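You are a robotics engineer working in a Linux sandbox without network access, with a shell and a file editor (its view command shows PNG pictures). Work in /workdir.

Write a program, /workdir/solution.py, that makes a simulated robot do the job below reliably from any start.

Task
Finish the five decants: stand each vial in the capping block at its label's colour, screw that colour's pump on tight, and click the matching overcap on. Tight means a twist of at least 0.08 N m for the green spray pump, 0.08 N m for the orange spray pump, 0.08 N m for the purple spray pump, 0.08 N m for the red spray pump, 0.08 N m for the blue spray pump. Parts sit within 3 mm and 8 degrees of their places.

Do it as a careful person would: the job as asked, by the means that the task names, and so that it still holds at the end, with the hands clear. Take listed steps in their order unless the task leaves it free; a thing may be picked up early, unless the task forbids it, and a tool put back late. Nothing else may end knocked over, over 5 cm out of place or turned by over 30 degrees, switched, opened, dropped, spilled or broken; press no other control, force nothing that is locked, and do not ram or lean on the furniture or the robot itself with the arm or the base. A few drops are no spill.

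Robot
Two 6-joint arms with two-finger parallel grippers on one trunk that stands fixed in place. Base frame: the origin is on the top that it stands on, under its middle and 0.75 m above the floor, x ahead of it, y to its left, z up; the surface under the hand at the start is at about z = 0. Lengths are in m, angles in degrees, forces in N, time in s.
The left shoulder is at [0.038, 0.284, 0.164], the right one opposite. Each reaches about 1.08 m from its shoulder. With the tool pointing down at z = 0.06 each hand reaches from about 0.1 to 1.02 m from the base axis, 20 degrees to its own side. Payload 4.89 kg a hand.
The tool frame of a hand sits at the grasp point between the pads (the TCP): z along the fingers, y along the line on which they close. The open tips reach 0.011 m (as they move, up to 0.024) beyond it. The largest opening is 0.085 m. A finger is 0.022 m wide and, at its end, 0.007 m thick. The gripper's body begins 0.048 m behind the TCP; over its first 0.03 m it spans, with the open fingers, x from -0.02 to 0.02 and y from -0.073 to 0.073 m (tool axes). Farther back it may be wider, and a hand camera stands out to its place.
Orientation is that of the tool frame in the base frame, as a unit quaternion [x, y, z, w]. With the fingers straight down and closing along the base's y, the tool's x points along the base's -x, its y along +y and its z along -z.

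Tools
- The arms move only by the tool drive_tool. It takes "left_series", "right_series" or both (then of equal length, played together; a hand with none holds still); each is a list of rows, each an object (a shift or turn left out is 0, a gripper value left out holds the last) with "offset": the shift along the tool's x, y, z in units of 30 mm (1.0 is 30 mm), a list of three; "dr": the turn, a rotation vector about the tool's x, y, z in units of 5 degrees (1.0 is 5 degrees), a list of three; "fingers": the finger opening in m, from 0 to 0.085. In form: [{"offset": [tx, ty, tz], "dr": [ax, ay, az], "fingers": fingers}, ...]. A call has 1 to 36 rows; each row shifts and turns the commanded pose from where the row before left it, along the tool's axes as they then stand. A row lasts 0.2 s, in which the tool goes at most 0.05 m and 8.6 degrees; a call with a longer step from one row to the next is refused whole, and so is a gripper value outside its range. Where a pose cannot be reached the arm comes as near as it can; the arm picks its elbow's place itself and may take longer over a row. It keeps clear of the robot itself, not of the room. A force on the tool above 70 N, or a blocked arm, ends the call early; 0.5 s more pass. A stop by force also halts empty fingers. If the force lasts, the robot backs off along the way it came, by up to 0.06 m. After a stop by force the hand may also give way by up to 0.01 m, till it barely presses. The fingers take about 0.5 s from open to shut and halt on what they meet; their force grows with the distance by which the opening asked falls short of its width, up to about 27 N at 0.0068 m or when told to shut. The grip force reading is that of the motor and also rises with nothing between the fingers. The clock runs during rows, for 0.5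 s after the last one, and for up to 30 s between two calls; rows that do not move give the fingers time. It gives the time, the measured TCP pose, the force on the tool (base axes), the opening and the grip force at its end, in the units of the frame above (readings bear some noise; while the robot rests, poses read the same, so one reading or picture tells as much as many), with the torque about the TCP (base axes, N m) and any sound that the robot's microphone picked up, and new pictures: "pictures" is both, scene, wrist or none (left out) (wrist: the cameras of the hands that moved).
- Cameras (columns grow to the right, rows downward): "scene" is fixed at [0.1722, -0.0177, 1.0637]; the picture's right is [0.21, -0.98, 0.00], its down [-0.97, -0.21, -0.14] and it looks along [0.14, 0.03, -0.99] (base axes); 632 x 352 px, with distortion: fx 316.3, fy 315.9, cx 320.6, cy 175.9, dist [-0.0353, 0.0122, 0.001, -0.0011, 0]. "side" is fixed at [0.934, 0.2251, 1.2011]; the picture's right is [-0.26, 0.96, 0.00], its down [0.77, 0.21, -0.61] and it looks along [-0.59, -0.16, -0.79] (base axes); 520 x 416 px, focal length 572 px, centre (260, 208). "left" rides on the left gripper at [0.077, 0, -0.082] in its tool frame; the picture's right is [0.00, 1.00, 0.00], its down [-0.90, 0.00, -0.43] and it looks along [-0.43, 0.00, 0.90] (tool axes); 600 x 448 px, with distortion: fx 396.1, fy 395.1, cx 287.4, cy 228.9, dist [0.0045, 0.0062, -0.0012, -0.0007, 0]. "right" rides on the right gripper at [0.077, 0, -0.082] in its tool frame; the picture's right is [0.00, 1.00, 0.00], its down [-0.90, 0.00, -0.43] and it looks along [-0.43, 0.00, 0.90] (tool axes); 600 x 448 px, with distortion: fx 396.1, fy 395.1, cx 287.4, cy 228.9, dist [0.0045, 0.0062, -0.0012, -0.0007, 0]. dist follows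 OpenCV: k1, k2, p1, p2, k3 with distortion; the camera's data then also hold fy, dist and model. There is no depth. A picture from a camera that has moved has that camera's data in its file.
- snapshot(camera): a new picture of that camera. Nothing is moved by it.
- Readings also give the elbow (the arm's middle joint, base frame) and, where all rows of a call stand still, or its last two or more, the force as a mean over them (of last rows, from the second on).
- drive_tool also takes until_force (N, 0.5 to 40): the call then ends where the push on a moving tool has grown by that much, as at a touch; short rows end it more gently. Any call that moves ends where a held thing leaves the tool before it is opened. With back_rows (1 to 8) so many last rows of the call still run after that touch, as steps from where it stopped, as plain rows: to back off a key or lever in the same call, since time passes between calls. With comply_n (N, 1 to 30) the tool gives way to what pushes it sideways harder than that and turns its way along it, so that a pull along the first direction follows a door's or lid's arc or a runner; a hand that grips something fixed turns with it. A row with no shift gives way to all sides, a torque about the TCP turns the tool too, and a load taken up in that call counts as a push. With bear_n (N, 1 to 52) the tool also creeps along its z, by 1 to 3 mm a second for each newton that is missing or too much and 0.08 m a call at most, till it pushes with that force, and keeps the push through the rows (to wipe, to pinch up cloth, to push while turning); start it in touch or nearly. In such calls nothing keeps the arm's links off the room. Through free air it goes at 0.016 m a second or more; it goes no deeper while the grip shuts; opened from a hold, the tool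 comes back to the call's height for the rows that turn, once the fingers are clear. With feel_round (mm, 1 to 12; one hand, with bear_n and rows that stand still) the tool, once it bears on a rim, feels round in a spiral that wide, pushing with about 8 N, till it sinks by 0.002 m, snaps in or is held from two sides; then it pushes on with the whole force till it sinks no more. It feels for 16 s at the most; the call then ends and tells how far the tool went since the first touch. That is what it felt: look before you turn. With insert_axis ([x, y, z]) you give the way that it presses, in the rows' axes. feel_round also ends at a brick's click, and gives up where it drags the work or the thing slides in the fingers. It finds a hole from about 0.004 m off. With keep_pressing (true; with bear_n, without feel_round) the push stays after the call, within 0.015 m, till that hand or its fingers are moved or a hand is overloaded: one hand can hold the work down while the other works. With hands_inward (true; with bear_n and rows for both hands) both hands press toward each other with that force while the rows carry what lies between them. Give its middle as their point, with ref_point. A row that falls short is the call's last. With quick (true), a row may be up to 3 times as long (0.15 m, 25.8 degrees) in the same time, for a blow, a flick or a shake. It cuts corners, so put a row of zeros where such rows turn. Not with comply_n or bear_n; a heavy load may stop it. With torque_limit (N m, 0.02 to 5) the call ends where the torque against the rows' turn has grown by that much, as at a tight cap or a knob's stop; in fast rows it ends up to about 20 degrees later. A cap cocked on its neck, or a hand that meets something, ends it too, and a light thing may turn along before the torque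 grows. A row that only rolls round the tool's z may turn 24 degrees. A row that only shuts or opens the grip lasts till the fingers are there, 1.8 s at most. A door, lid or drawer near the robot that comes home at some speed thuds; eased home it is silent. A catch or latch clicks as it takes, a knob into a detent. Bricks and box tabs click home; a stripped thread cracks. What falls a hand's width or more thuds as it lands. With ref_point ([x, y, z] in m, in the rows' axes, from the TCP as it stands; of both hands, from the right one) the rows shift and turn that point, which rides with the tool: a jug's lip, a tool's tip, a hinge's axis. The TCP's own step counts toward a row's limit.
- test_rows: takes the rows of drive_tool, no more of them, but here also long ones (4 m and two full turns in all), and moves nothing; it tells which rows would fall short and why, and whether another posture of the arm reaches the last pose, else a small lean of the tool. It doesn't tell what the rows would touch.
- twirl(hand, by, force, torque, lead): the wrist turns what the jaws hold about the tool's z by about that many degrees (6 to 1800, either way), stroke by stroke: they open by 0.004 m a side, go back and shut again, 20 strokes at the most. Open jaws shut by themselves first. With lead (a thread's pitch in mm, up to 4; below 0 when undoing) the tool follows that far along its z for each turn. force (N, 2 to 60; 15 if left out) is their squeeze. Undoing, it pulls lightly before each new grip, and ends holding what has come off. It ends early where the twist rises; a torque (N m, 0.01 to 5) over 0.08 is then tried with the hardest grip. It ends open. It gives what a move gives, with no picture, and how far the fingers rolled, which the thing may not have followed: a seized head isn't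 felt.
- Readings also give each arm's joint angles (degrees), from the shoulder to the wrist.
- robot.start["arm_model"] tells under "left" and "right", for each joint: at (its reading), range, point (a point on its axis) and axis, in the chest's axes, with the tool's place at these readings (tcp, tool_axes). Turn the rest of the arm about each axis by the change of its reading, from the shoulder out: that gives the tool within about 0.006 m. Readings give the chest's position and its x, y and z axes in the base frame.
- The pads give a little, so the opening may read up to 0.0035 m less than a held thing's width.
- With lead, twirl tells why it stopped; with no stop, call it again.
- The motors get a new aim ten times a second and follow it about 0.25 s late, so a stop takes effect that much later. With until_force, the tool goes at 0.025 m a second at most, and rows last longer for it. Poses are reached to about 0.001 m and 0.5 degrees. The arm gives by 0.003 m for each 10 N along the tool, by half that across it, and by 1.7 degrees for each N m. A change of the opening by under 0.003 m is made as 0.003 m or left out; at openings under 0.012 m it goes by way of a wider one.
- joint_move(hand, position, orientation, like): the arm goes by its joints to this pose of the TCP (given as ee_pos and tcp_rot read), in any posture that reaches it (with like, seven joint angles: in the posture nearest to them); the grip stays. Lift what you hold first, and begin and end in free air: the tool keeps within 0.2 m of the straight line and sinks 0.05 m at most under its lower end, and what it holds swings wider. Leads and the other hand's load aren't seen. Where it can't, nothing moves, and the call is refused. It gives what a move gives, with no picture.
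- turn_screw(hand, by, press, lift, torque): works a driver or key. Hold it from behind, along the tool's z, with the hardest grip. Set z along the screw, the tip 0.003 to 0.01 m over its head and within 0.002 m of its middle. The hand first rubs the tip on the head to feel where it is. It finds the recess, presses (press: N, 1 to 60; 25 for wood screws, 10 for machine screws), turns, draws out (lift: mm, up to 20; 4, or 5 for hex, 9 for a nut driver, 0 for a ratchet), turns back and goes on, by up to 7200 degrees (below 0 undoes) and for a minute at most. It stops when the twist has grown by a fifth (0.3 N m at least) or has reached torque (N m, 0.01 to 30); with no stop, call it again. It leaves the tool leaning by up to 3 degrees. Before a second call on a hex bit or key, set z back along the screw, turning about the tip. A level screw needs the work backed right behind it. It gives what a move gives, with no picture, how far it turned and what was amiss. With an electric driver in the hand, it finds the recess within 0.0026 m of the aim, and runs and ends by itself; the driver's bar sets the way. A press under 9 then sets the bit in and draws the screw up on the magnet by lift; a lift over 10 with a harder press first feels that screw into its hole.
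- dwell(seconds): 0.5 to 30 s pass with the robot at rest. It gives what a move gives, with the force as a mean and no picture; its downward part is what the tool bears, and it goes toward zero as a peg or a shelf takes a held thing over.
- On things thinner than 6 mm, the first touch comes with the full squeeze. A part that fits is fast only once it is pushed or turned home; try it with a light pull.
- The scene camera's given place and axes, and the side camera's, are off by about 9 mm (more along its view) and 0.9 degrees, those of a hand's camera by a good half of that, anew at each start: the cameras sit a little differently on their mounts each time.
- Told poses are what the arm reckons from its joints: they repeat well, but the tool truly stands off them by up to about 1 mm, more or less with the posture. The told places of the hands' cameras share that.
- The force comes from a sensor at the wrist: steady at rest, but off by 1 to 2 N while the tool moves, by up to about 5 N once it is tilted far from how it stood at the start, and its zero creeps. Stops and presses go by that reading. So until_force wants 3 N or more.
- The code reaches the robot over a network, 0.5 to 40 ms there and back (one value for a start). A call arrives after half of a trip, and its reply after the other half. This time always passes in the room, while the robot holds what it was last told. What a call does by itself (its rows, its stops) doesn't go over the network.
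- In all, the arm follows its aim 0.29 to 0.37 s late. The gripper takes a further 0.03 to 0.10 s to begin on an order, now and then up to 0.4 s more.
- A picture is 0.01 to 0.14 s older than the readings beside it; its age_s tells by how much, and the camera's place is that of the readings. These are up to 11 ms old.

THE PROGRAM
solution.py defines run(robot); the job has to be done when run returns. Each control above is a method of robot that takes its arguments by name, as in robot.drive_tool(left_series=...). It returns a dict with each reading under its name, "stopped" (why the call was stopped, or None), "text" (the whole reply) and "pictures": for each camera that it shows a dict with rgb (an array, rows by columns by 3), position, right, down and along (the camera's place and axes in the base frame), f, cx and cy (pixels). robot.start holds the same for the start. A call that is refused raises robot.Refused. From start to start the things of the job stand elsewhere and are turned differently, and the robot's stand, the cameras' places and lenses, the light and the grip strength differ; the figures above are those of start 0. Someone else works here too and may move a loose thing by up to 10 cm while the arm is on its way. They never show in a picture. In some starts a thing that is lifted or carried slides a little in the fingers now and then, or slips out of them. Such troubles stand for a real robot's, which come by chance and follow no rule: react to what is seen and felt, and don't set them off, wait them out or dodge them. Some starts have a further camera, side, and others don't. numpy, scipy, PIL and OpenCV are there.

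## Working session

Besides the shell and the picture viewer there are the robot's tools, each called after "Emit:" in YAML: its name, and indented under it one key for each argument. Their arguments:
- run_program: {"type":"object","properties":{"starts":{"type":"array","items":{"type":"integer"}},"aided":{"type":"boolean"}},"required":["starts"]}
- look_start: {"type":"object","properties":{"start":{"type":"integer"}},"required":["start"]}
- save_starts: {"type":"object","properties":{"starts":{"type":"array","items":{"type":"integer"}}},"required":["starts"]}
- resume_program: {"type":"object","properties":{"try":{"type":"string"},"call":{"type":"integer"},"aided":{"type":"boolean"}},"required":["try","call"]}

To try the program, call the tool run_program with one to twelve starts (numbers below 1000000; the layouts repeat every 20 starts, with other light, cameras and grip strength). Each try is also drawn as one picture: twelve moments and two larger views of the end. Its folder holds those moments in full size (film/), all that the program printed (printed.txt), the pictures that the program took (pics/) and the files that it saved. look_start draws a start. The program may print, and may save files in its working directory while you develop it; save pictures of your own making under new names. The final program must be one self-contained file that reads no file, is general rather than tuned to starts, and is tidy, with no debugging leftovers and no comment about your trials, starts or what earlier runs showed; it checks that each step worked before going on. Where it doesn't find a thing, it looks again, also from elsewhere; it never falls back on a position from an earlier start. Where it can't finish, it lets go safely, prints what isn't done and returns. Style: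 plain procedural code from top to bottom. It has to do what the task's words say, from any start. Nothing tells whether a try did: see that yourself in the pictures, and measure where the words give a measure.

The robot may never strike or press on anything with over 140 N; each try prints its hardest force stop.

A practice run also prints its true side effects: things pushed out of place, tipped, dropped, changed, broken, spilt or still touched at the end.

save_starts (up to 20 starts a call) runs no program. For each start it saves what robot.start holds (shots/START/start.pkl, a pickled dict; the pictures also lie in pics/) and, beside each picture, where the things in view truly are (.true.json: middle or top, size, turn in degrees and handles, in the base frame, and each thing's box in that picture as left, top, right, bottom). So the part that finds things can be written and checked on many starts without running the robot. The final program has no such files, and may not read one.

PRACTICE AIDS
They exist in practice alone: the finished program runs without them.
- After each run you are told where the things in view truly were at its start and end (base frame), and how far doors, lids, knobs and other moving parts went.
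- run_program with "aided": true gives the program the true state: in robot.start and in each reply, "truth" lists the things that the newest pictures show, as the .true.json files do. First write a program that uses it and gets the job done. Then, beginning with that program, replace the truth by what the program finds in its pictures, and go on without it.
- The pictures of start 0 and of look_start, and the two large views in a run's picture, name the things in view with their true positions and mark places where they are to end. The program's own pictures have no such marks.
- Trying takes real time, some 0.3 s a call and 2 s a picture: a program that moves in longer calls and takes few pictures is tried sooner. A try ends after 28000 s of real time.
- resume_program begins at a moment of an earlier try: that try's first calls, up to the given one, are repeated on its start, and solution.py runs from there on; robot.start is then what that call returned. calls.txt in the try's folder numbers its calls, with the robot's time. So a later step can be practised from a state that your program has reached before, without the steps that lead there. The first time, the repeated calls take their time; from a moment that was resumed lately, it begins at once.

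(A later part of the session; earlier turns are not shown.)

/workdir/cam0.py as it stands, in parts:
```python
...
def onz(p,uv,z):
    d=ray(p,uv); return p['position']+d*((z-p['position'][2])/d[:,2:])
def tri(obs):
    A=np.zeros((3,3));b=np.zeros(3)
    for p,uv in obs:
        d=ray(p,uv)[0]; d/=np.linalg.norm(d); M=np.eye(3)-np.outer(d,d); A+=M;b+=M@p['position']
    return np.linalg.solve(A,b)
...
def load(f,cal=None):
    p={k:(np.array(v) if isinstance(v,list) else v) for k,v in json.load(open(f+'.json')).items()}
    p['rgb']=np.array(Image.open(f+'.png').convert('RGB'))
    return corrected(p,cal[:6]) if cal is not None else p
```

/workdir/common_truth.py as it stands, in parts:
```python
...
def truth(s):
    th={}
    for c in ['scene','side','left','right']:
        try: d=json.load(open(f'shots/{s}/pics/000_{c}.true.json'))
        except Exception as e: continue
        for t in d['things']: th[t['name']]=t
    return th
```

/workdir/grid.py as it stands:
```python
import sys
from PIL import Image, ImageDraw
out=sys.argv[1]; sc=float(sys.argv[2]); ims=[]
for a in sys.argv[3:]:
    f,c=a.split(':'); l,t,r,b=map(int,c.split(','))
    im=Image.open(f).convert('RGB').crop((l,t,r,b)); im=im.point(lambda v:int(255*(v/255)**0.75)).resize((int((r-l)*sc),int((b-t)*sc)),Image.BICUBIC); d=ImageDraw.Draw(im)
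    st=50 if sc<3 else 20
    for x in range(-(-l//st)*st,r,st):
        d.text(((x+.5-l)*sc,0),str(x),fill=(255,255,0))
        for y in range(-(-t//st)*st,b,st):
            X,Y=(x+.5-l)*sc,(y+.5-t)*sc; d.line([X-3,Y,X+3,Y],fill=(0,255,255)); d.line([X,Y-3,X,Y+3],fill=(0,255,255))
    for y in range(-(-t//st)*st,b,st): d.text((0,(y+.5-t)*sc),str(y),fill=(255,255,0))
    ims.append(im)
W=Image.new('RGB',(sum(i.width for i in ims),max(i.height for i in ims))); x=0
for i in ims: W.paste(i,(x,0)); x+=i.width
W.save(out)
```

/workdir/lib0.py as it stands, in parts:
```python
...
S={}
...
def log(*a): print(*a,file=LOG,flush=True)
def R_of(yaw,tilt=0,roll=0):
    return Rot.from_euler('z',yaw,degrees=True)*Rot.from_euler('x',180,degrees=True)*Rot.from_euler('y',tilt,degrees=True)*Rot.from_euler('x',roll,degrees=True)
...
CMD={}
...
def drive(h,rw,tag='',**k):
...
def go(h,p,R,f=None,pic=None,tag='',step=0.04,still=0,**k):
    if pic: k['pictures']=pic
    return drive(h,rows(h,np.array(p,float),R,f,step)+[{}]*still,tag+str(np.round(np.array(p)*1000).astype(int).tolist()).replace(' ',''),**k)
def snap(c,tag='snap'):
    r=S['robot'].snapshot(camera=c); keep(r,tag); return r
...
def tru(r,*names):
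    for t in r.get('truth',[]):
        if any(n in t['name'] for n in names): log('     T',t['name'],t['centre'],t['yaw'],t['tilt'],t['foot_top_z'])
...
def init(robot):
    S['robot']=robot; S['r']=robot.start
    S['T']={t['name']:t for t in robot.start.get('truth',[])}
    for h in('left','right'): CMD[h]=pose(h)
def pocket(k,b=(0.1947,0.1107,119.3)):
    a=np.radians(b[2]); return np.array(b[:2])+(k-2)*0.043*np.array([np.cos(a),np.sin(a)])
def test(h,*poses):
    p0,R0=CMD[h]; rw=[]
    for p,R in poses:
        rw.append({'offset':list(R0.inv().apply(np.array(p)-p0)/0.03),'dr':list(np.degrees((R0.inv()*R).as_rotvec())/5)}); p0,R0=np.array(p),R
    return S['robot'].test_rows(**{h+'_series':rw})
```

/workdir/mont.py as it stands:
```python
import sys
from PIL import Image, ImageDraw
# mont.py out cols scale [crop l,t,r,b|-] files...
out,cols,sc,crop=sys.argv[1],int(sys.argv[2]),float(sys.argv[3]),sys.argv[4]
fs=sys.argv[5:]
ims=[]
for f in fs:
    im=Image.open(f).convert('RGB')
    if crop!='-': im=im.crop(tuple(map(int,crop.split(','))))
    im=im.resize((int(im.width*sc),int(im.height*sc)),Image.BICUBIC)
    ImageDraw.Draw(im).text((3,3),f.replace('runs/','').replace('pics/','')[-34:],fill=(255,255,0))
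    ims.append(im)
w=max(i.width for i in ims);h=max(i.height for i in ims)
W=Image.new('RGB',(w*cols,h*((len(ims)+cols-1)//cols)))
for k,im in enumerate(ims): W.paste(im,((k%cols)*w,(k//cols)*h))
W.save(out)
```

Emit:
resume_program:
  try: "008_start0"
  call: 35
  aided: true

```text
start 0: the program ran to its end; ended at 116 s after 22 calls; force stops 0; side effects: none; picture: runs/009_start0/film.png
truly, at the start (base frame, m): capping block middle [0.195, 0.111, 0.016], turned 119.0 degrees; citrus decant vial middle [0.28, 0.434, 0.034], turned -89.0 degrees; amber decant vial middle [0.233, 0.352, 0.034], turned -89.0 degrees; violet decant vial middle [0.281, 0.326, 0.034], turned -89.0 degrees; cedar decant vial middle [0.281, 0.38, 0.034], turned -89.0 degrees; marine decant vial middle [0.232, 0.406, 0.034], turned -89.0 degrees; green spray pump middle [0.285, -0.113, 0.036], turned -94.0 degrees; green overcap middle [0.233, -0.147, 0.034], turned -94.0 degrees; orange spray pump middle [0.28, -0.187, 0.036], turned -94.0 degrees; orange overcap middle [0.24, -0.036, 0.034], turned -94.0 degrees; purple spray pump middle [0.289, -0.039, 0.036], turned -94.0 degrees; purple overcap middle [0.23, -0.184, 0.034], turned -94.0 degrees; red spray pump middle [0.282, -0.15, 0.036], turned -94.0 degrees; red overcap middle [0.237, -0.073, 0.034], turned -94.0 degrees; blue spray pump middle [0.287, -0.076, 0.036], turned -94.0 degrees; blue overcap middle [0.235, -0.11, 0.034], turned -94.0 degrees
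truly, at the end (base frame, m): capping block middle [0.195, 0.111, 0.016], turned 119.0 degrees; citrus decant vial middle [0.237, 0.036, 0.04], turned -61.0 degrees; amber decant vial middle [0.233, 0.352, 0.034], turned -89.0 degrees; violet decant vial middle [0.281, 0.326, 0.034], turned -89.0 degrees; cedar decant vial middle [0.281, 0.38, 0.034], turned -89.0 degrees; marine decant vial middle [0.232, 0.406, 0.034], turned -89.0 degrees; green spray pump middle [0.237, 0.036, 0.056], turned -94.0 degrees; green overcap middle [0.237, 0.036, 0.074], turned -101.0 degrees; orange spray pump middle [0.28, -0.187, 0.036], turned -94.0 degrees; orange overcap middle [0.24, -0.036, 0.034], turned -94.0 degrees; purple spray pump middle [0.289, -0.039, 0.036], turned -94.0 degrees; purple overcap middle [0.23, -0.184, 0.034], turned -94.0 degrees; red spray pump middle [0.282, -0.15, 0.036], turned -94.0 degrees; red overcap middle [0.237, -0.073, 0.034], turned -94.0 degrees; blue spray pump middle [0.287, -0.076, 0.036], turned -94.0 degrees; blue overcap middle [0.235, -0.11, 0.034], turned -94.0 degrees
```

```bash
cd /workdir; D=$(ls -d runs/* | tail -1); echo $D; cat $D/log.txt | cut -c1-300; python3 mont.py v/a.png 5 0.95 100,60,500,400 $(ls $D/pics/*.png | tail -n 10)
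```

```text
runs/009_start0
#1 88.6 [237,36,140] r p=[236.9, 35.7, 140.0] yaw=-146.6 z=[0.2, 0.1] F=[-0.5, -0.4, -0.6] T=[0.07, -0.05, 0.0] w=0.0284 g=0.1  
#2 90.4 [237,36,140] r p=[237.0, 35.8, 139.6] yaw=176.3 z=[0.1, -0.2] F=[-0.7, -1.5, -0.3] T=[0.23, -0.09, 0.0] w=0.0284 g=0.1  
#3 92.2 [233,-147,140] r p=[233.0, -146.4, 139.3] yaw=176.3 z=[0.1, -0.1] F=[-0.4, -0.5, 0.0] T=[0.09, -0.04, 0.02] w=0.0284 g=0.0  
#4 94.0 [233,-147,54] r p=[233.3, -146.9, 54.0] yaw=175.9 z=[-0.1, 0.2] F=[-0.1, -0.9, -0.1] T=[0.14, -0.01, 0.02] w=0.0284 g=0.0  
#5 95.0 shut r p=[233.4, -146.9, 54.0] yaw=175.9 z=[-0.1, 0.2] F=[-0.2, -1.1, 0.5] T=[0.16, -0.04, 0.02] w=0.016 g=27.1  
     T green overcap [0.232, -0.147, 0.034] -94.0 0 [0.02, 0.047]
#6 96.8 [233,-147,135] r p=[233.4, -147.0, 135.0] yaw=175.9 z=[-0.1, 0.2] F=[-0.5, -0.8, -0.2] T=[0.13, -0.08, 0.01] w=0.016 g=27.0  
     T green overcap [0.232, -0.147, 0.115] -94.0 0 [0.101, 0.128]
#7 98.7 [237,36,135] r p=[236.3, 36.1, 134.3] yaw=175.9 z=[-0.1, 0.2] F=[-0.7, -1.0, 0.7] T=[0.15, -0.11, -0.01] w=0.016 g=26.7  
     T green overcap [0.235, 0.036, 0.114] -94.0 0 [0.101, 0.128]
#8 101.7 [237,36,80] r p=[237.1, 35.9, 104.0] yaw=175.9 z=[-0.1, 0.2] F=[-0.6, -1.3, 1.1] T=[0.17, -0.07, 0.01] w=0.016 g=26.7 stopped in row 13 (right hand): the force on the tool changed by as much as was asked; the commanded pose now lies on the row's line, as far along as the tool got 
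     T green spray pump [0.237, 0.036, 0.056] -95.0 0 [0.027, 0.084]
     T green overcap [0.236, 0.036, 0.084] -94.0 0 [0.07, 0.097]
#9 102.8 [237,36,103] r p=[237.4, 36.2, 104.0] yaw=176.4 z=[0.1, -0.3] F=[-0.8, -1.0, 2.9] T=[0.17, -0.12, 0.03] w=0.016 g=27.2  
#10 103.8 [237,36,102] r p=[237.6, 36.4, 104.0] yaw=176.4 z=[0.1, -0.3] F=[-1.2, -1.5, 5.7] T=[0.17, -0.12, 0.02] w=0.016 g=26.5  
#11 104.8 [237,36,102] r p=[237.3, 36.4, 103.9] yaw=176.0 z=[0.2, -0.2] F=[0.0, -1.3, 8.1] T=[0.11, -0.09, 0.02] w=0.016 g=26.9  
#12 105.8 [237,36,101] r p=[237.4, 36.4, 103.9] yaw=176.0 z=[0.2, -0.2] F=[-0.4, -0.9, 10.7] T=[0.05, -0.09, 0.01] w=0.016 g=26.5  
#13 106.8 [237,36,101] r p=[237.3, 36.0, 103.7] yaw=175.9 z=[0.3, -0.0] F=[-0.1, 0.1, 12.4] T=[0.08, -0.02, 0.0] w=0.016 g=27.2  
#14 107.8 [237,36,101] r p=[236.4, 36.4, 102.6] yaw=176.0 z=[-0.0, -0.1] F=[-1.6, -1.8, 12.1] T=[0.17, -0.12, 0.01] w=0.016 g=26.4  
#15 108.8 [237,36,100] r p=[236.7, 36.2, 102.4] yaw=176.0 z=[-0.1, 0.0] F=[-2.2, -1.3, 12.4] T=[0.17, -0.1, 0.02] w=0.016 g=26.5  
#16 109.8 [237,36,100] r p=[237.0, 36.2, 101.7] yaw=176.0 z=[-0.1, 0.1] F=[-2.7, -1.6, 14.6] T=[0.15, -0.06, 0.02] w=0.016 g=27.1  
#17 110.8 [237,36,99] r p=[237.0, 36.5, 100.7] yaw=176.0 z=[-0.1, 0.0] F=[-2.3, -2.3, 15.0] T=[0.04, -0.03, 0.01] w=0.016 g=26.6  
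#18 111.8 [237,36,99] r p=[236.7, 35.8, 94.0] yaw=176.0 z=[-0.1, 0.0] F=[-0.5, -1.0, 0.6] T=[0.16, -0.06, 0.01] w=0.016 g=26.9  
     T citrus decant vial [0.237, 0.036, 0.04] -61.0 0 [0.012, 0.067]
     T green spray pump [0.237, 0.036, 0.056] -94.0 0 [0.027, 0.084]
     T green overcap [0.236, 0.036, 0.077] -93.0 6 [0.062, 0.091]
#20 112.8 open r p=[236.7, 35.8, 94.0] yaw=176.0 z=[-0.1, 0.0] F=[-0.6, -0.7, 0.7] T=[0.11, -0.08, 0.01] w=0.028 g=0.1  
#21 113.8 [237,36,140] r p=[236.7, 35.6, 139.9] yaw=176.0 z=[-0.1, 0.0] F=[-0.6, -1.3, -0.2] T=[0.2, -0.08, 0.0] w=0.028 g=0.1  
     T citrus decant vial [0.237, 0.036, 0.04] -61.0 0 [0.012, 0.067]
     T green overcap [0.237, 0.036, 0.074] -101.0 0 [0.061, 0.088]
#22 115.8 side[229,31,131] r p=[228.7, 31.8, 130.9] yaw=-150.6 z=[28.7, 16.0] F=[-0.4, -0.1, 0.9] T=[-0.02, 0.03, -0.01] w=0.028 g=0.0  
```

View /workdir/v/a.png

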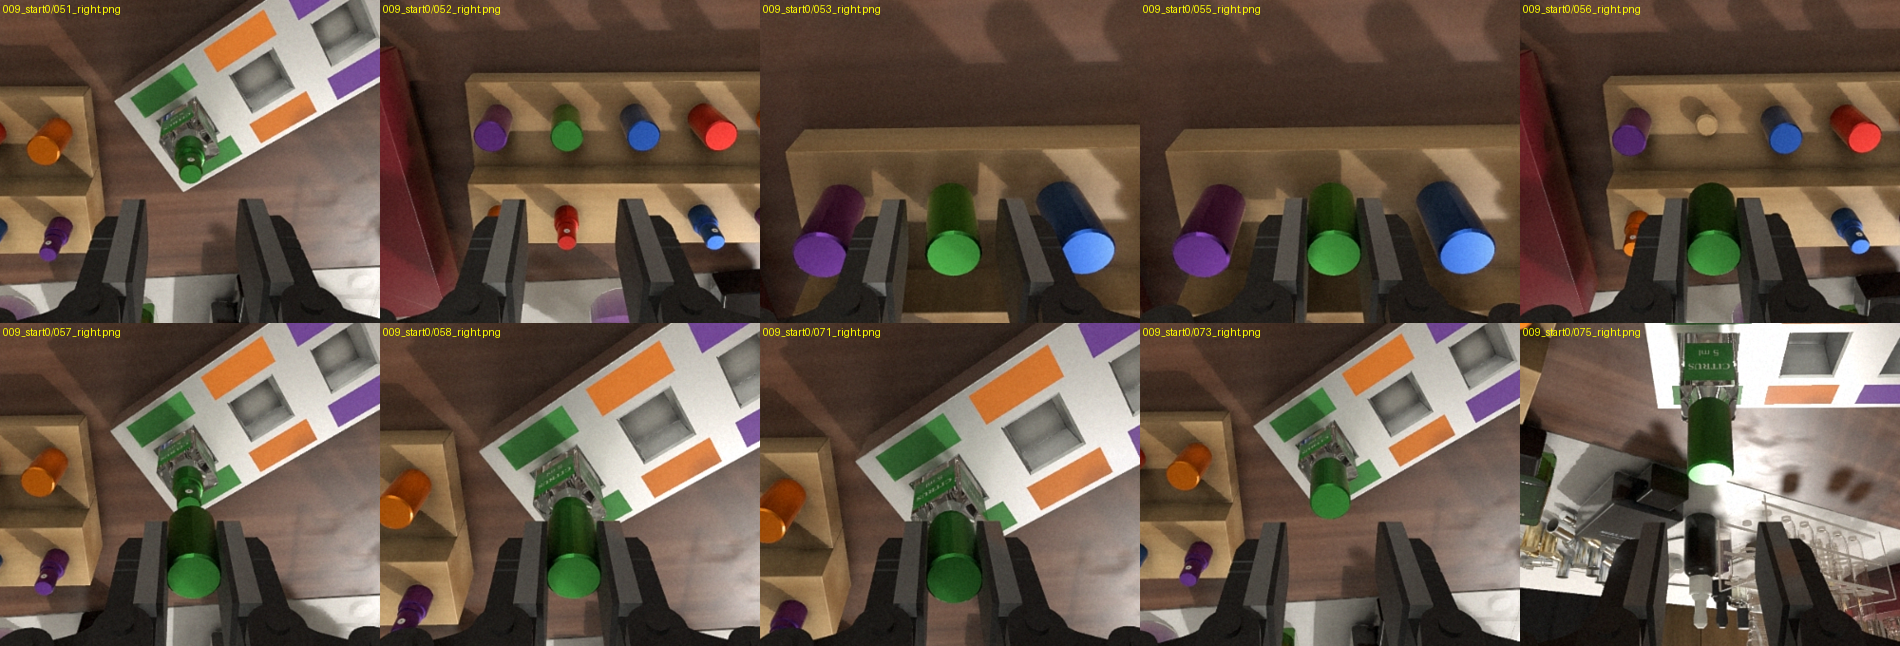

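```bash
cd /workdir; tail -3 runs/009_start0/calls.txt; cat lib0.py - > solution.py <<'E'
def run(robot):
    init(robot); L,Rr='left','right'
    k=pocket(0); R=R_of(176)
    go(Rr,[*k,0.125],R,f=0.0,still=3)
    r=go(Rr,[*k,0.10],R,step=0.003,until_force=3,pic='wrist'); tru(r,'green')
    for i in range(14):
        p,_=CMD[Rr]
        r=drive(Rr,[{'offset':[0,0,0.001/0.03]},{}],'push')
        if r['right_ft_force'][2]>30: break
    log(r['text'])
    tru(snap('right'),'green','citrus')
    r=go(Rr,[*k,0.14],R,pic='wrist'); tru(r,'green','citrus')
E
```

```text
55 112.8 s drive_tool
56 113.8 s drive_tool
57 115.8 s drive_tool
```

Emit:
resume_program:
  try: "009_start0"
  call: 56
  aided: true

```text
start 0: the program ran to its end; ended at 132 s after 18 calls; force stops 0; side effects: none; picture: runs/010_start0/film.png
truly, at the start (base frame, m): capping block middle [0.195, 0.111, 0.016], turned 119.0 degrees; citrus decant vial middle [0.28, 0.434, 0.034], turned -89.0 degrees; amber decant vial middle [0.233, 0.352, 0.034], turned -89.0 degrees; violet decant vial middle [0.281, 0.326, 0.034], turned -89.0 degrees; cedar decant vial middle [0.281, 0.38, 0.034], turned -89.0 degrees; marine decant vial middle [0.232, 0.406, 0.034], turned -89.0 degrees; green spray pump middle [0.285, -0.113, 0.036], turned -94.0 degrees; green overcap middle [0.233, -0.147, 0.034], turned -94.0 degrees; orange spray pump middle [0.28, -0.187, 0.036], turned -94.0 degrees; orange overcap middle [0.24, -0.036, 0.034], turned -94.0 degrees; purple spray pump middle [0.289, -0.039, 0.036], turned -94.0 degrees; purple overcap middle [0.23, -0.184, 0.034], turned -94.0 degrees; red spray pump middle [0.282, -0.15, 0.036], turned -94.0 degrees; red overcap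 middle [0.237, -0.073, 0.034], turned -94.0 degrees; blue spray pump middle [0.287, -0.076, 0.036], turned -94.0 degrees; blue overcap middle [0.235, -0.11, 0.034], turned -94.0 degrees
truly, at the end (base frame, m): capping block middle [0.195, 0.111, 0.016], turned 119.0 degrees; citrus decant vial middle [0.237, 0.036, 0.04], turned -61.0 degrees; amber decant vial middle [0.233, 0.352, 0.034], turned -89.0 degrees; violet decant vial middle [0.281, 0.326, 0.034], turned -89.0 degrees; cedar decant vial middle [0.281, 0.38, 0.034], turned -89.0 degrees; marine decant vial middle [0.232, 0.406, 0.034], turned -89.0 degrees; green spray pump middle [0.237, 0.036, 0.056], turned -95.0 degrees; green overcap middle [0.237, 0.036, 0.073], turned -101.0 degrees; orange spray pump middle [0.28, -0.187, 0.036], turned -94.0 degrees; orange overcap middle [0.24, -0.036, 0.034], turned -94.0 degrees; purple spray pump middle [0.289, -0.039, 0.036], turned -94.0 degrees; purple overcap middle [0.23, -0.184, 0.034], turned -94.0 degrees; red spray pump middle [0.282, -0.15, 0.036], turned -94.0 degrees; red overcap middle [0.237, -0.073, 0.034], turned -94.0 degrees; blue spray pump middle [0.287, -0.076, 0.036], turned -94.0 degrees; blue overcap middle [0.235, -0.11, 0.034], turned -94.0 degrees
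```

```bash
cd /workdir; D=$(ls -d runs/* | tail -1); echo $D; grep -v "^left\|^right_\|^chest" $D/log.txt | cut -c1-300
```

```text
runs/010_start0
#1 115.3 [237,36,125] r p=[236.7, 35.6, 125.2] yaw=176.0 z=[-0.1, 0.0] F=[-0.2, -0.6, 1.1] T=[0.11, -0.02, 0.01] w=0.0 g=21.2  
#2 117.2 [237,36,100] r p=[237.1, 36.3, 111.3] yaw=176.0 z=[-0.1, 0.0] F=[-0.3, -0.7, 1.9] T=[0.11, -0.03, 0.02] w=0.0 g=16.8 stopped in row 7 (right hand): the force on the tool changed by as much as was asked; the commanded pose now lies on the row's line, as far along as the tool got 
     T green spray pump [0.237, 0.036, 0.056] -94.0 0 [0.027, 0.084]
     T green overcap [0.237, 0.036, 0.074] -101.0 0 [0.061, 0.088]
#3 118.2 push r p=[237.2, 36.3, 111.2] yaw=176.0 z=[-0.1, 0.0] F=[-0.4, -1.0, 3.4] T=[0.14, -0.02, 0.01] w=0.0 g=17.1  
#4 119.2 push r p=[237.3, 36.5, 111.0] yaw=176.0 z=[0.0, 0.1] F=[-0.6, -1.0, 5.7] T=[0.09, -0.01, 0.01] w=0.0 g=16.7  
#5 120.2 push r p=[237.6, 36.2, 110.9] yaw=176.0 z=[-0.1, 0.2] F=[-0.8, -0.9, 7.2] T=[0.15, 0.02, 0.0] w=0.0 g=17.1  
#6 121.2 push r p=[237.8, 36.4, 110.9] yaw=176.0 z=[0.0, 0.1] F=[-1.5, -1.5, 10.1] T=[0.12, -0.04, 0.0] w=0.0 g=16.6  
#7 122.2 push r p=[237.7, 36.2, 110.8] yaw=176.0 z=[0.0, 0.2] F=[-0.9, -1.0, 12.2] T=[0.11, -0.04, 0.01] w=0.0 g=16.8  
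#8 123.2 push r p=[237.7, 36.2, 110.8] yaw=176.0 z=[0.1, 0.2] F=[-0.8, -1.0, 12.4] T=[0.12, -0.04, 0.01] w=0.0 g=16.9  
#9 124.2 push r p=[237.9, 36.8, 110.6] yaw=176.0 z=[0.0, 0.3] F=[-1.7, -1.5, 14.7] T=[0.13, -0.09, 0.01] w=0.0 g=16.9  
#10 125.2 push r p=[237.7, 36.6, 109.8] yaw=176.0 z=[0.1, 0.3] F=[-2.0, -1.2, 14.9] T=[0.06, -0.15, 0.0] w=0.0 g=16.6  ['heard: snap']
#11 126.2 push r p=[237.7, 36.6, 109.8] yaw=176.0 z=[0.1, 0.3] F=[-2.0, -1.3, 17.4] T=[0.09, -0.15, 0.01] w=0.0 g=17.2  
#12 127.2 push r p=[237.8, 36.8, 109.7] yaw=176.0 z=[0.1, 0.3] F=[-2.1, -1.6, 19.5] T=[0.11, -0.13, 0.01] w=0.0 g=17.4  
#13 128.2 push r p=[238.0, 37.0, 109.7] yaw=176.0 z=[0.1, 0.3] F=[-2.7, -2.3, 22.5] T=[0.08, -0.1, 0.01] w=0.0 g=16.7  
#14 129.2 push r p=[238.0, 37.2, 109.7] yaw=176.0 z=[0.1, 0.3] F=[-3.0, -2.8, 25.1] T=[0.09, -0.07, 0.01] w=0.0 g=17.1  
#15 130.2 push r p=[238.1, 37.4, 109.6] yaw=176.0 z=[0.1, 0.5] F=[-3.4, -3.0, 27.1] T=[0.05, -0.06, 0.01] w=0.0 g=16.7  
#16 131.2 push r p=[238.2, 37.9, 109.4] yaw=176.0 z=[0.0, 0.5] F=[-3.9, -3.3, 29.9] T=[0.01, -0.05, 0.0] w=0.0 g=17.4  
clock: 131.2
right joints allow a turn about the tool's z of: [110.0, -230.0]
     T citrus decant vial [0.238, 0.037, 0.039] -61.0 1 [0.012, 0.067]
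     T green spray pump [0.238, 0.037, 0.055] -94.0 1 [0.027, 0.084]
     T green overcap [0.238, 0.037, 0.073] -101.0 2 [0.059, 0.087]
#18 132.1 [237,36,140] r p=[236.2, 33.8, 127.8] yaw=176.0 z=[0.3, -0.4] F=[-0.8, -0.7, -0.6] T=[0.1, -0.12, -0.02] w=0.0 g=21.5  
     T citrus decant vial [0.237, 0.036, 0.04] -61.0 0 [0.012, 0.067]
     T green spray pump [0.237, 0.036, 0.056] -95.0 0 [0.027, 0.084]
     T green overcap [0.237, 0.036, 0.073] -101.0 0 [0.06, 0.087]
```

```bash
cd /workdir
P=runs/003_start0/pics; python3 grid.py v/a.png 2.2 $P/001_left.png:170,150,420,360 $P/013_left.png:0,100,240,330 $P/012_left.png:300,20,560,330
```

```text
(no output)
```

View /workdir/v/a.png

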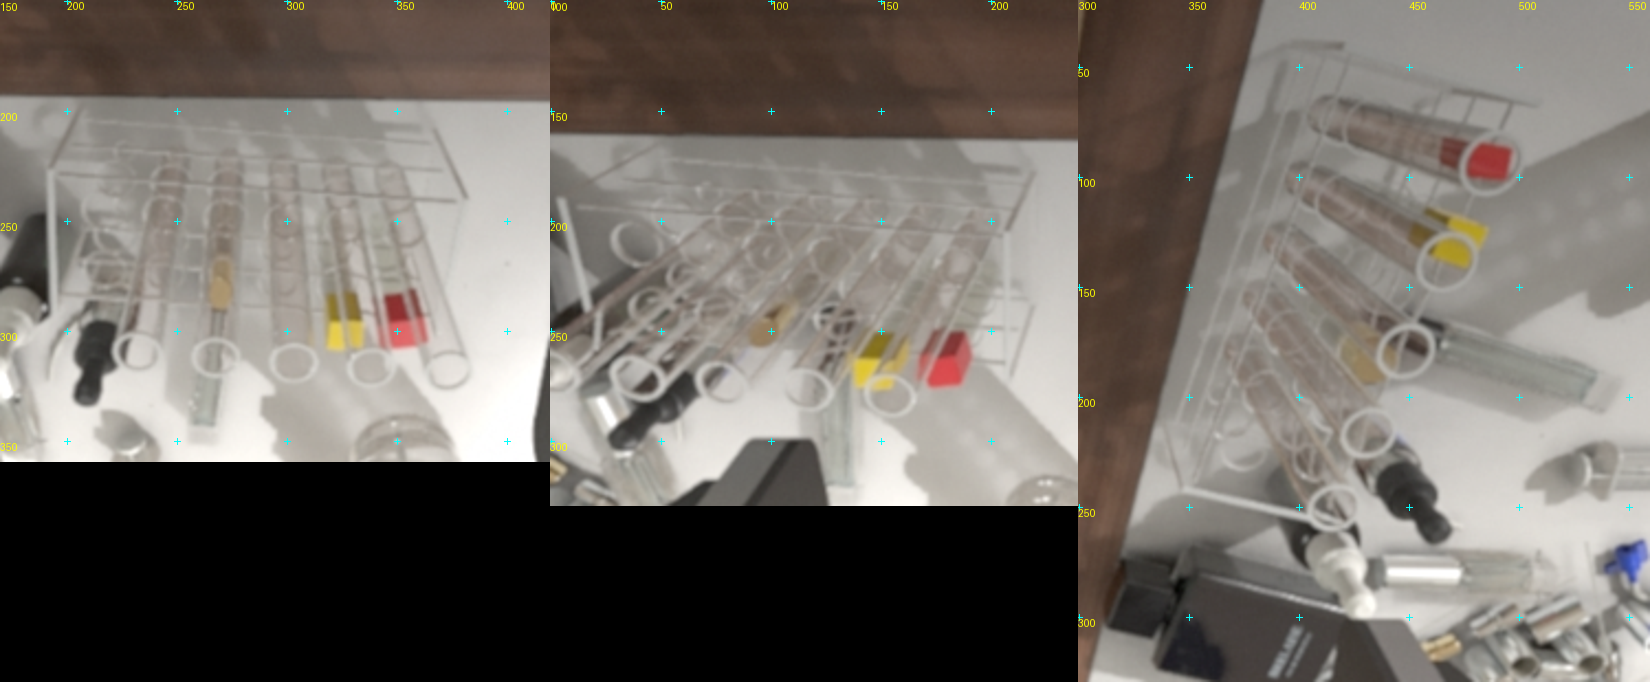

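```bash
cd /workdir; cat > t3.py <<'E'
from cam0 import *
np.set_printoptions(precision=1,suppress=True)
c=pickle.load(open('cal0_left.pkl','rb'))
a,b,d=[load('runs/003_start0/pics/%s_left'%n,c) for n in('001','013','012')]
print('tube5',tri([(a,(373,317)),(b,(154,279)),(d,(486,94))])*1e3)
print('tube1',tri([(a,(231,308)),(b,(2,267)),(d,(415,250))])*1e3)
print('red',tri([(a,(353,301)),(b,(178,268)),(d,(487,92))])*1e3)
print('rack corner',tri([(a,(380,238)),(b,(207,205))])*1e3)
print('dropper',tri([(a,(209,328)),(d,(462,259))])*1e3)
print('edge',onz(a,[(200,193),(400,195)],0)*1e3)
p=load('runs/002_start0/pics/010_right'); q=load('runs/003_start0/pics/017_right')
print('bottle top',tri([(p,(291,442)),(q,(290,392))])*1e3, onz(p,[(290,199)],0)*1e3)
E
python3 t3.py
```

```text
tube5 [402.8 316.2 156.9]
tube1 [396.8 215.4 154.4]
red [433.3 314.1  95.3]
rack corner [385.4 337.6  68.7]
dropper [467.5 183.4  92.3]
edge [[369.3 165.4   0. ]
 [369.8 371.    0. ]]
bottle top [ 348.9 -108.   218. ] [[ 371.7 -107.5    0. ]]
```

```bash
cd /workdir; cat > fk.py <<'E'
import numpy as np,pickle
from scipy.spatial.transform import Rotation as Rot
AM=pickle.load(open('shots/0/start.pkl','rb'))['arm_model']
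def fk(h,q):
    m=AM[h]; p=np.array(m['tcp']); R=np.array(m['tool_axes']).T
    for i in reversed(range(7)):
        Q=Rot.from_rotvec(np.array(m['axis'][i])*np.radians(q[i]-m['at'][i])).as_matrix()
        p=Q@(p-m['point'][i])+m['point'][i]; R=Q@R
    return p+[0,0,0.164],R
if __name__=='__main__':
    np.set_printoptions(precision=3,suppress=True)
    for q in ([25,-42,0,110,158,90,0],[25,-50,0,115,155,90,0],[35,-50,0,115,155,90,0],[25,-45,0,115,140,90,0]):
        p,R=fk('left',q); print(q,p,R[:,2],R[:,0])
E
python3 fk.py
cat lib0.py - > solution.py <<'E'
def run(robot):
    init(robot); L,Rr='left','right'
    go(L,[0.5,0.25,0.45],R_of(180))
    go(L,[0.33,0.15,0.70],R_of(155,-80),pic='scene')
    log(S['r']['left_joint angles'])
    go(Rr,[0.28,0.0,0.2],R_of(270))
    snap('side')
    def code(r):
        t=r['text']
        if 'every row is in reach' in t: return '.'
        return 'B' if 'body' in t else 'O' if 'other arm' in t else 'x'
    for yaw,lean,z in [(270,-15,.06),(245,-15,.06),(295,-15,.06),(0,-15,.06),(180,15,.06),(270,0,.084),(330,0,.084)]:
        log('right yaw',yaw,'lean',lean,'y=.2...5')
        for x in (0.25,0.22,0.19,0.16,0.13):
            R=R_of(yaw,lean)
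            log(x,' '.join(code(test(Rr,([x,y,0.14],R),([x,y,z],R))) for y in (0.2,0.25,0.3,0.35,0.4,0.44,0.48)))
E
```

```text
[25, -42, 0, 110, 158, 90, 0] [0.294 0.163 0.727] [ 0.906 -0.423  0.   ] [ 0. -0. -1.]
[25, -50, 0, 115, 155, 90, 0] [0.25  0.184 0.703] [ 0.906 -0.423  0.   ] [ 0. -0. -1.]
[35, -50, 0, 115, 155, 90, 0] [0.206 0.154 0.703] [ 0.819 -0.574  0.   ] [ 0. -0. -1.]
[25, -45, 0, 115, 140, 90, 0] [0.302 0.159 0.61 ] [ 0.852 -0.397 -0.342] [-0.31   0.145 -0.94 ]
```

Emit:
run_program:
  starts: [4]
  aided: true

```text
start 4: the program ran to its end; ended at 14 s after 249 calls; force stops 0; side effects: none; picture: runs/011_start4/film.png
truly, at the start (base frame, m): capping block middle [0.202, 0.043, 0.016], turned -148.0 degrees; citrus decant vial middle [0.309, 0.393, 0.028], turned -170.0 degrees; amber decant vial middle [0.197, 0.267, 0.034], turned -96.0 degrees; violet decant vial middle [0.242, 0.235, 0.034], turned -96.0 degrees; cedar decant vial middle [0.248, 0.289, 0.034], turned -96.0 degrees; marine decant vial middle [0.203, 0.321, 0.034], turned -96.0 degrees; green spray pump middle [0.259, -0.159, 0.036], turned -92.0 degrees; green overcap middle [0.208, -0.195, 0.034], turned -92.0 degrees; orange spray pump middle [0.256, -0.233, 0.036], turned -92.0 degrees; orange overcap middle [0.211, -0.084, 0.034], turned -92.0 degrees; purple spray pump middle [0.261, -0.085, 0.036], turned -92.0 degrees; purple overcap middle [0.206, -0.232, 0.034], turned -92.0 degrees; red spray pump middle [0.258, -0.196, 0.036], turned -92.0 degrees; red overcap middle [0.21, -0.121, 0.034], turned -92.0 degrees; blue spray pump middle [0.26, -0.122, 0.036], turned -92.0 degrees; blue overcap middle [0.209, -0.158, 0.034],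 turned -92.0 degrees
truly, at the end (base frame, m): capping block middle [0.202, 0.043, 0.016], turned -148.0 degrees; citrus decant vial middle [0.309, 0.393, 0.028], turned -170.0 degrees; amber decant vial middle [0.197, 0.267, 0.034], turned -96.0 degrees; violet decant vial middle [0.242, 0.235, 0.034], turned -96.0 degrees; cedar decant vial middle [0.248, 0.289, 0.034], turned -96.0 degrees; marine decant vial middle [0.203, 0.321, 0.034], turned -96.0 degrees; green spray pump middle [0.259, -0.159, 0.036], turned -92.0 degrees; green overcap middle [0.208, -0.195, 0.034], turned -92.0 degrees; orange spray pump middle [0.256, -0.233, 0.036], turned -92.0 degrees; orange overcap middle [0.211, -0.084, 0.034], turned -92.0 degrees; purple spray pump middle [0.261, -0.085, 0.036], turned -92.0 degrees; purple overcap middle [0.206, -0.232, 0.034], turned -92.0 degrees; red spray pump middle [0.258, -0.196, 0.036], turned -92.0 degrees; red overcap middle [0.21, -0.121, 0.034], turned -92.0 degrees; blue spray pump middle [0.26, -0.122, 0.036], turned -92.0 degrees; blue overcap middle [0.209, -0.158, 0.034], turned -92.0 degrees
```

```bash
cd /workdir; D=$(ls -d runs/* | tail -1); echo $D; cat $D/log.txt | cut -c1-300; python3 mont.py v/a.png 2 1.1 - $(ls $D/pics/*.png | tail -n 2)
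```

```text
runs/011_start4
#1 1.6 [500,250,450] l p=[500.0, 250.2, 449.5] yaw=-179.9 z=[0.2, -0.2] F=[-0.1, -0.3, -0.3] T=[0.07, -0.02, -0.01] w=0.0852 g=0.1  
#2 4.5 [330,150,700] l p=[329.4, 150.2, 700.1] yaw=155.1 z=[51.1, -23.8] F=[2.5, -0.9, -1.0] T=[-0.1, 0.05, -0.14] w=0.0852 g=0.0  
[23.5, -38.5, 0.0, 106.3, 147.7, 88.6, -0.3]
#3 7.8 [280,0,200] r p=[279.9, 0.9, 200.5] yaw=-90.2 z=[0.1, -0.1] F=[-0.4, 0.3, -0.4] T=[-0.01, -0.07, 0.0] w=0.0852 g=0.0  
right yaw 270 lean -15 y=.2...5
0.25 . . . . . . .
0.22 . . . . . . .
0.19 . . . B O O O
0.16 . . O O O O O
0.13 . O O O O O O
right yaw 245 lean -15 y=.2...5
0.25 . . . . . . .
0.22 . . . . . . .
0.19 . . . O O O O
0.16 . O O O O O O
0.13 O O O O O O O
right yaw 295 lean -15 y=.2...5
0.25 . . . . . . .
0.22 . . . . . . .
0.19 . . . . O O O
0.16 . . . B O O O
0.13 . . O O O O O
right yaw 0 lean -15 y=.2...5
0.25 . . . . . . x
0.22 . . . . . . x
0.19 . . . . . . x
0.16 . . . B O O x
0.13 . . O O O O O
right yaw 180 lean 15 y=.2...5
0.25 . . . . . . x
0.22 . . . . . . x
0.19 . . . . O O x
0.16 . . . O O O x
0.13 . O O O O O O
right yaw 270 lean 0 y=.2...5
0.25 . . . . . . x
0.22 . . . . . . x
0.19 . . . O O O O
0.16 . O O O O O O
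0.13 . O O O O O O
right yaw 330 lean 0 y=.2...5
0.25 . . . . . . x
0.22 . . . . . . x
0.19 . . . . O . x
0.16 . . . O O O O
0.13 . O O O O O O
```

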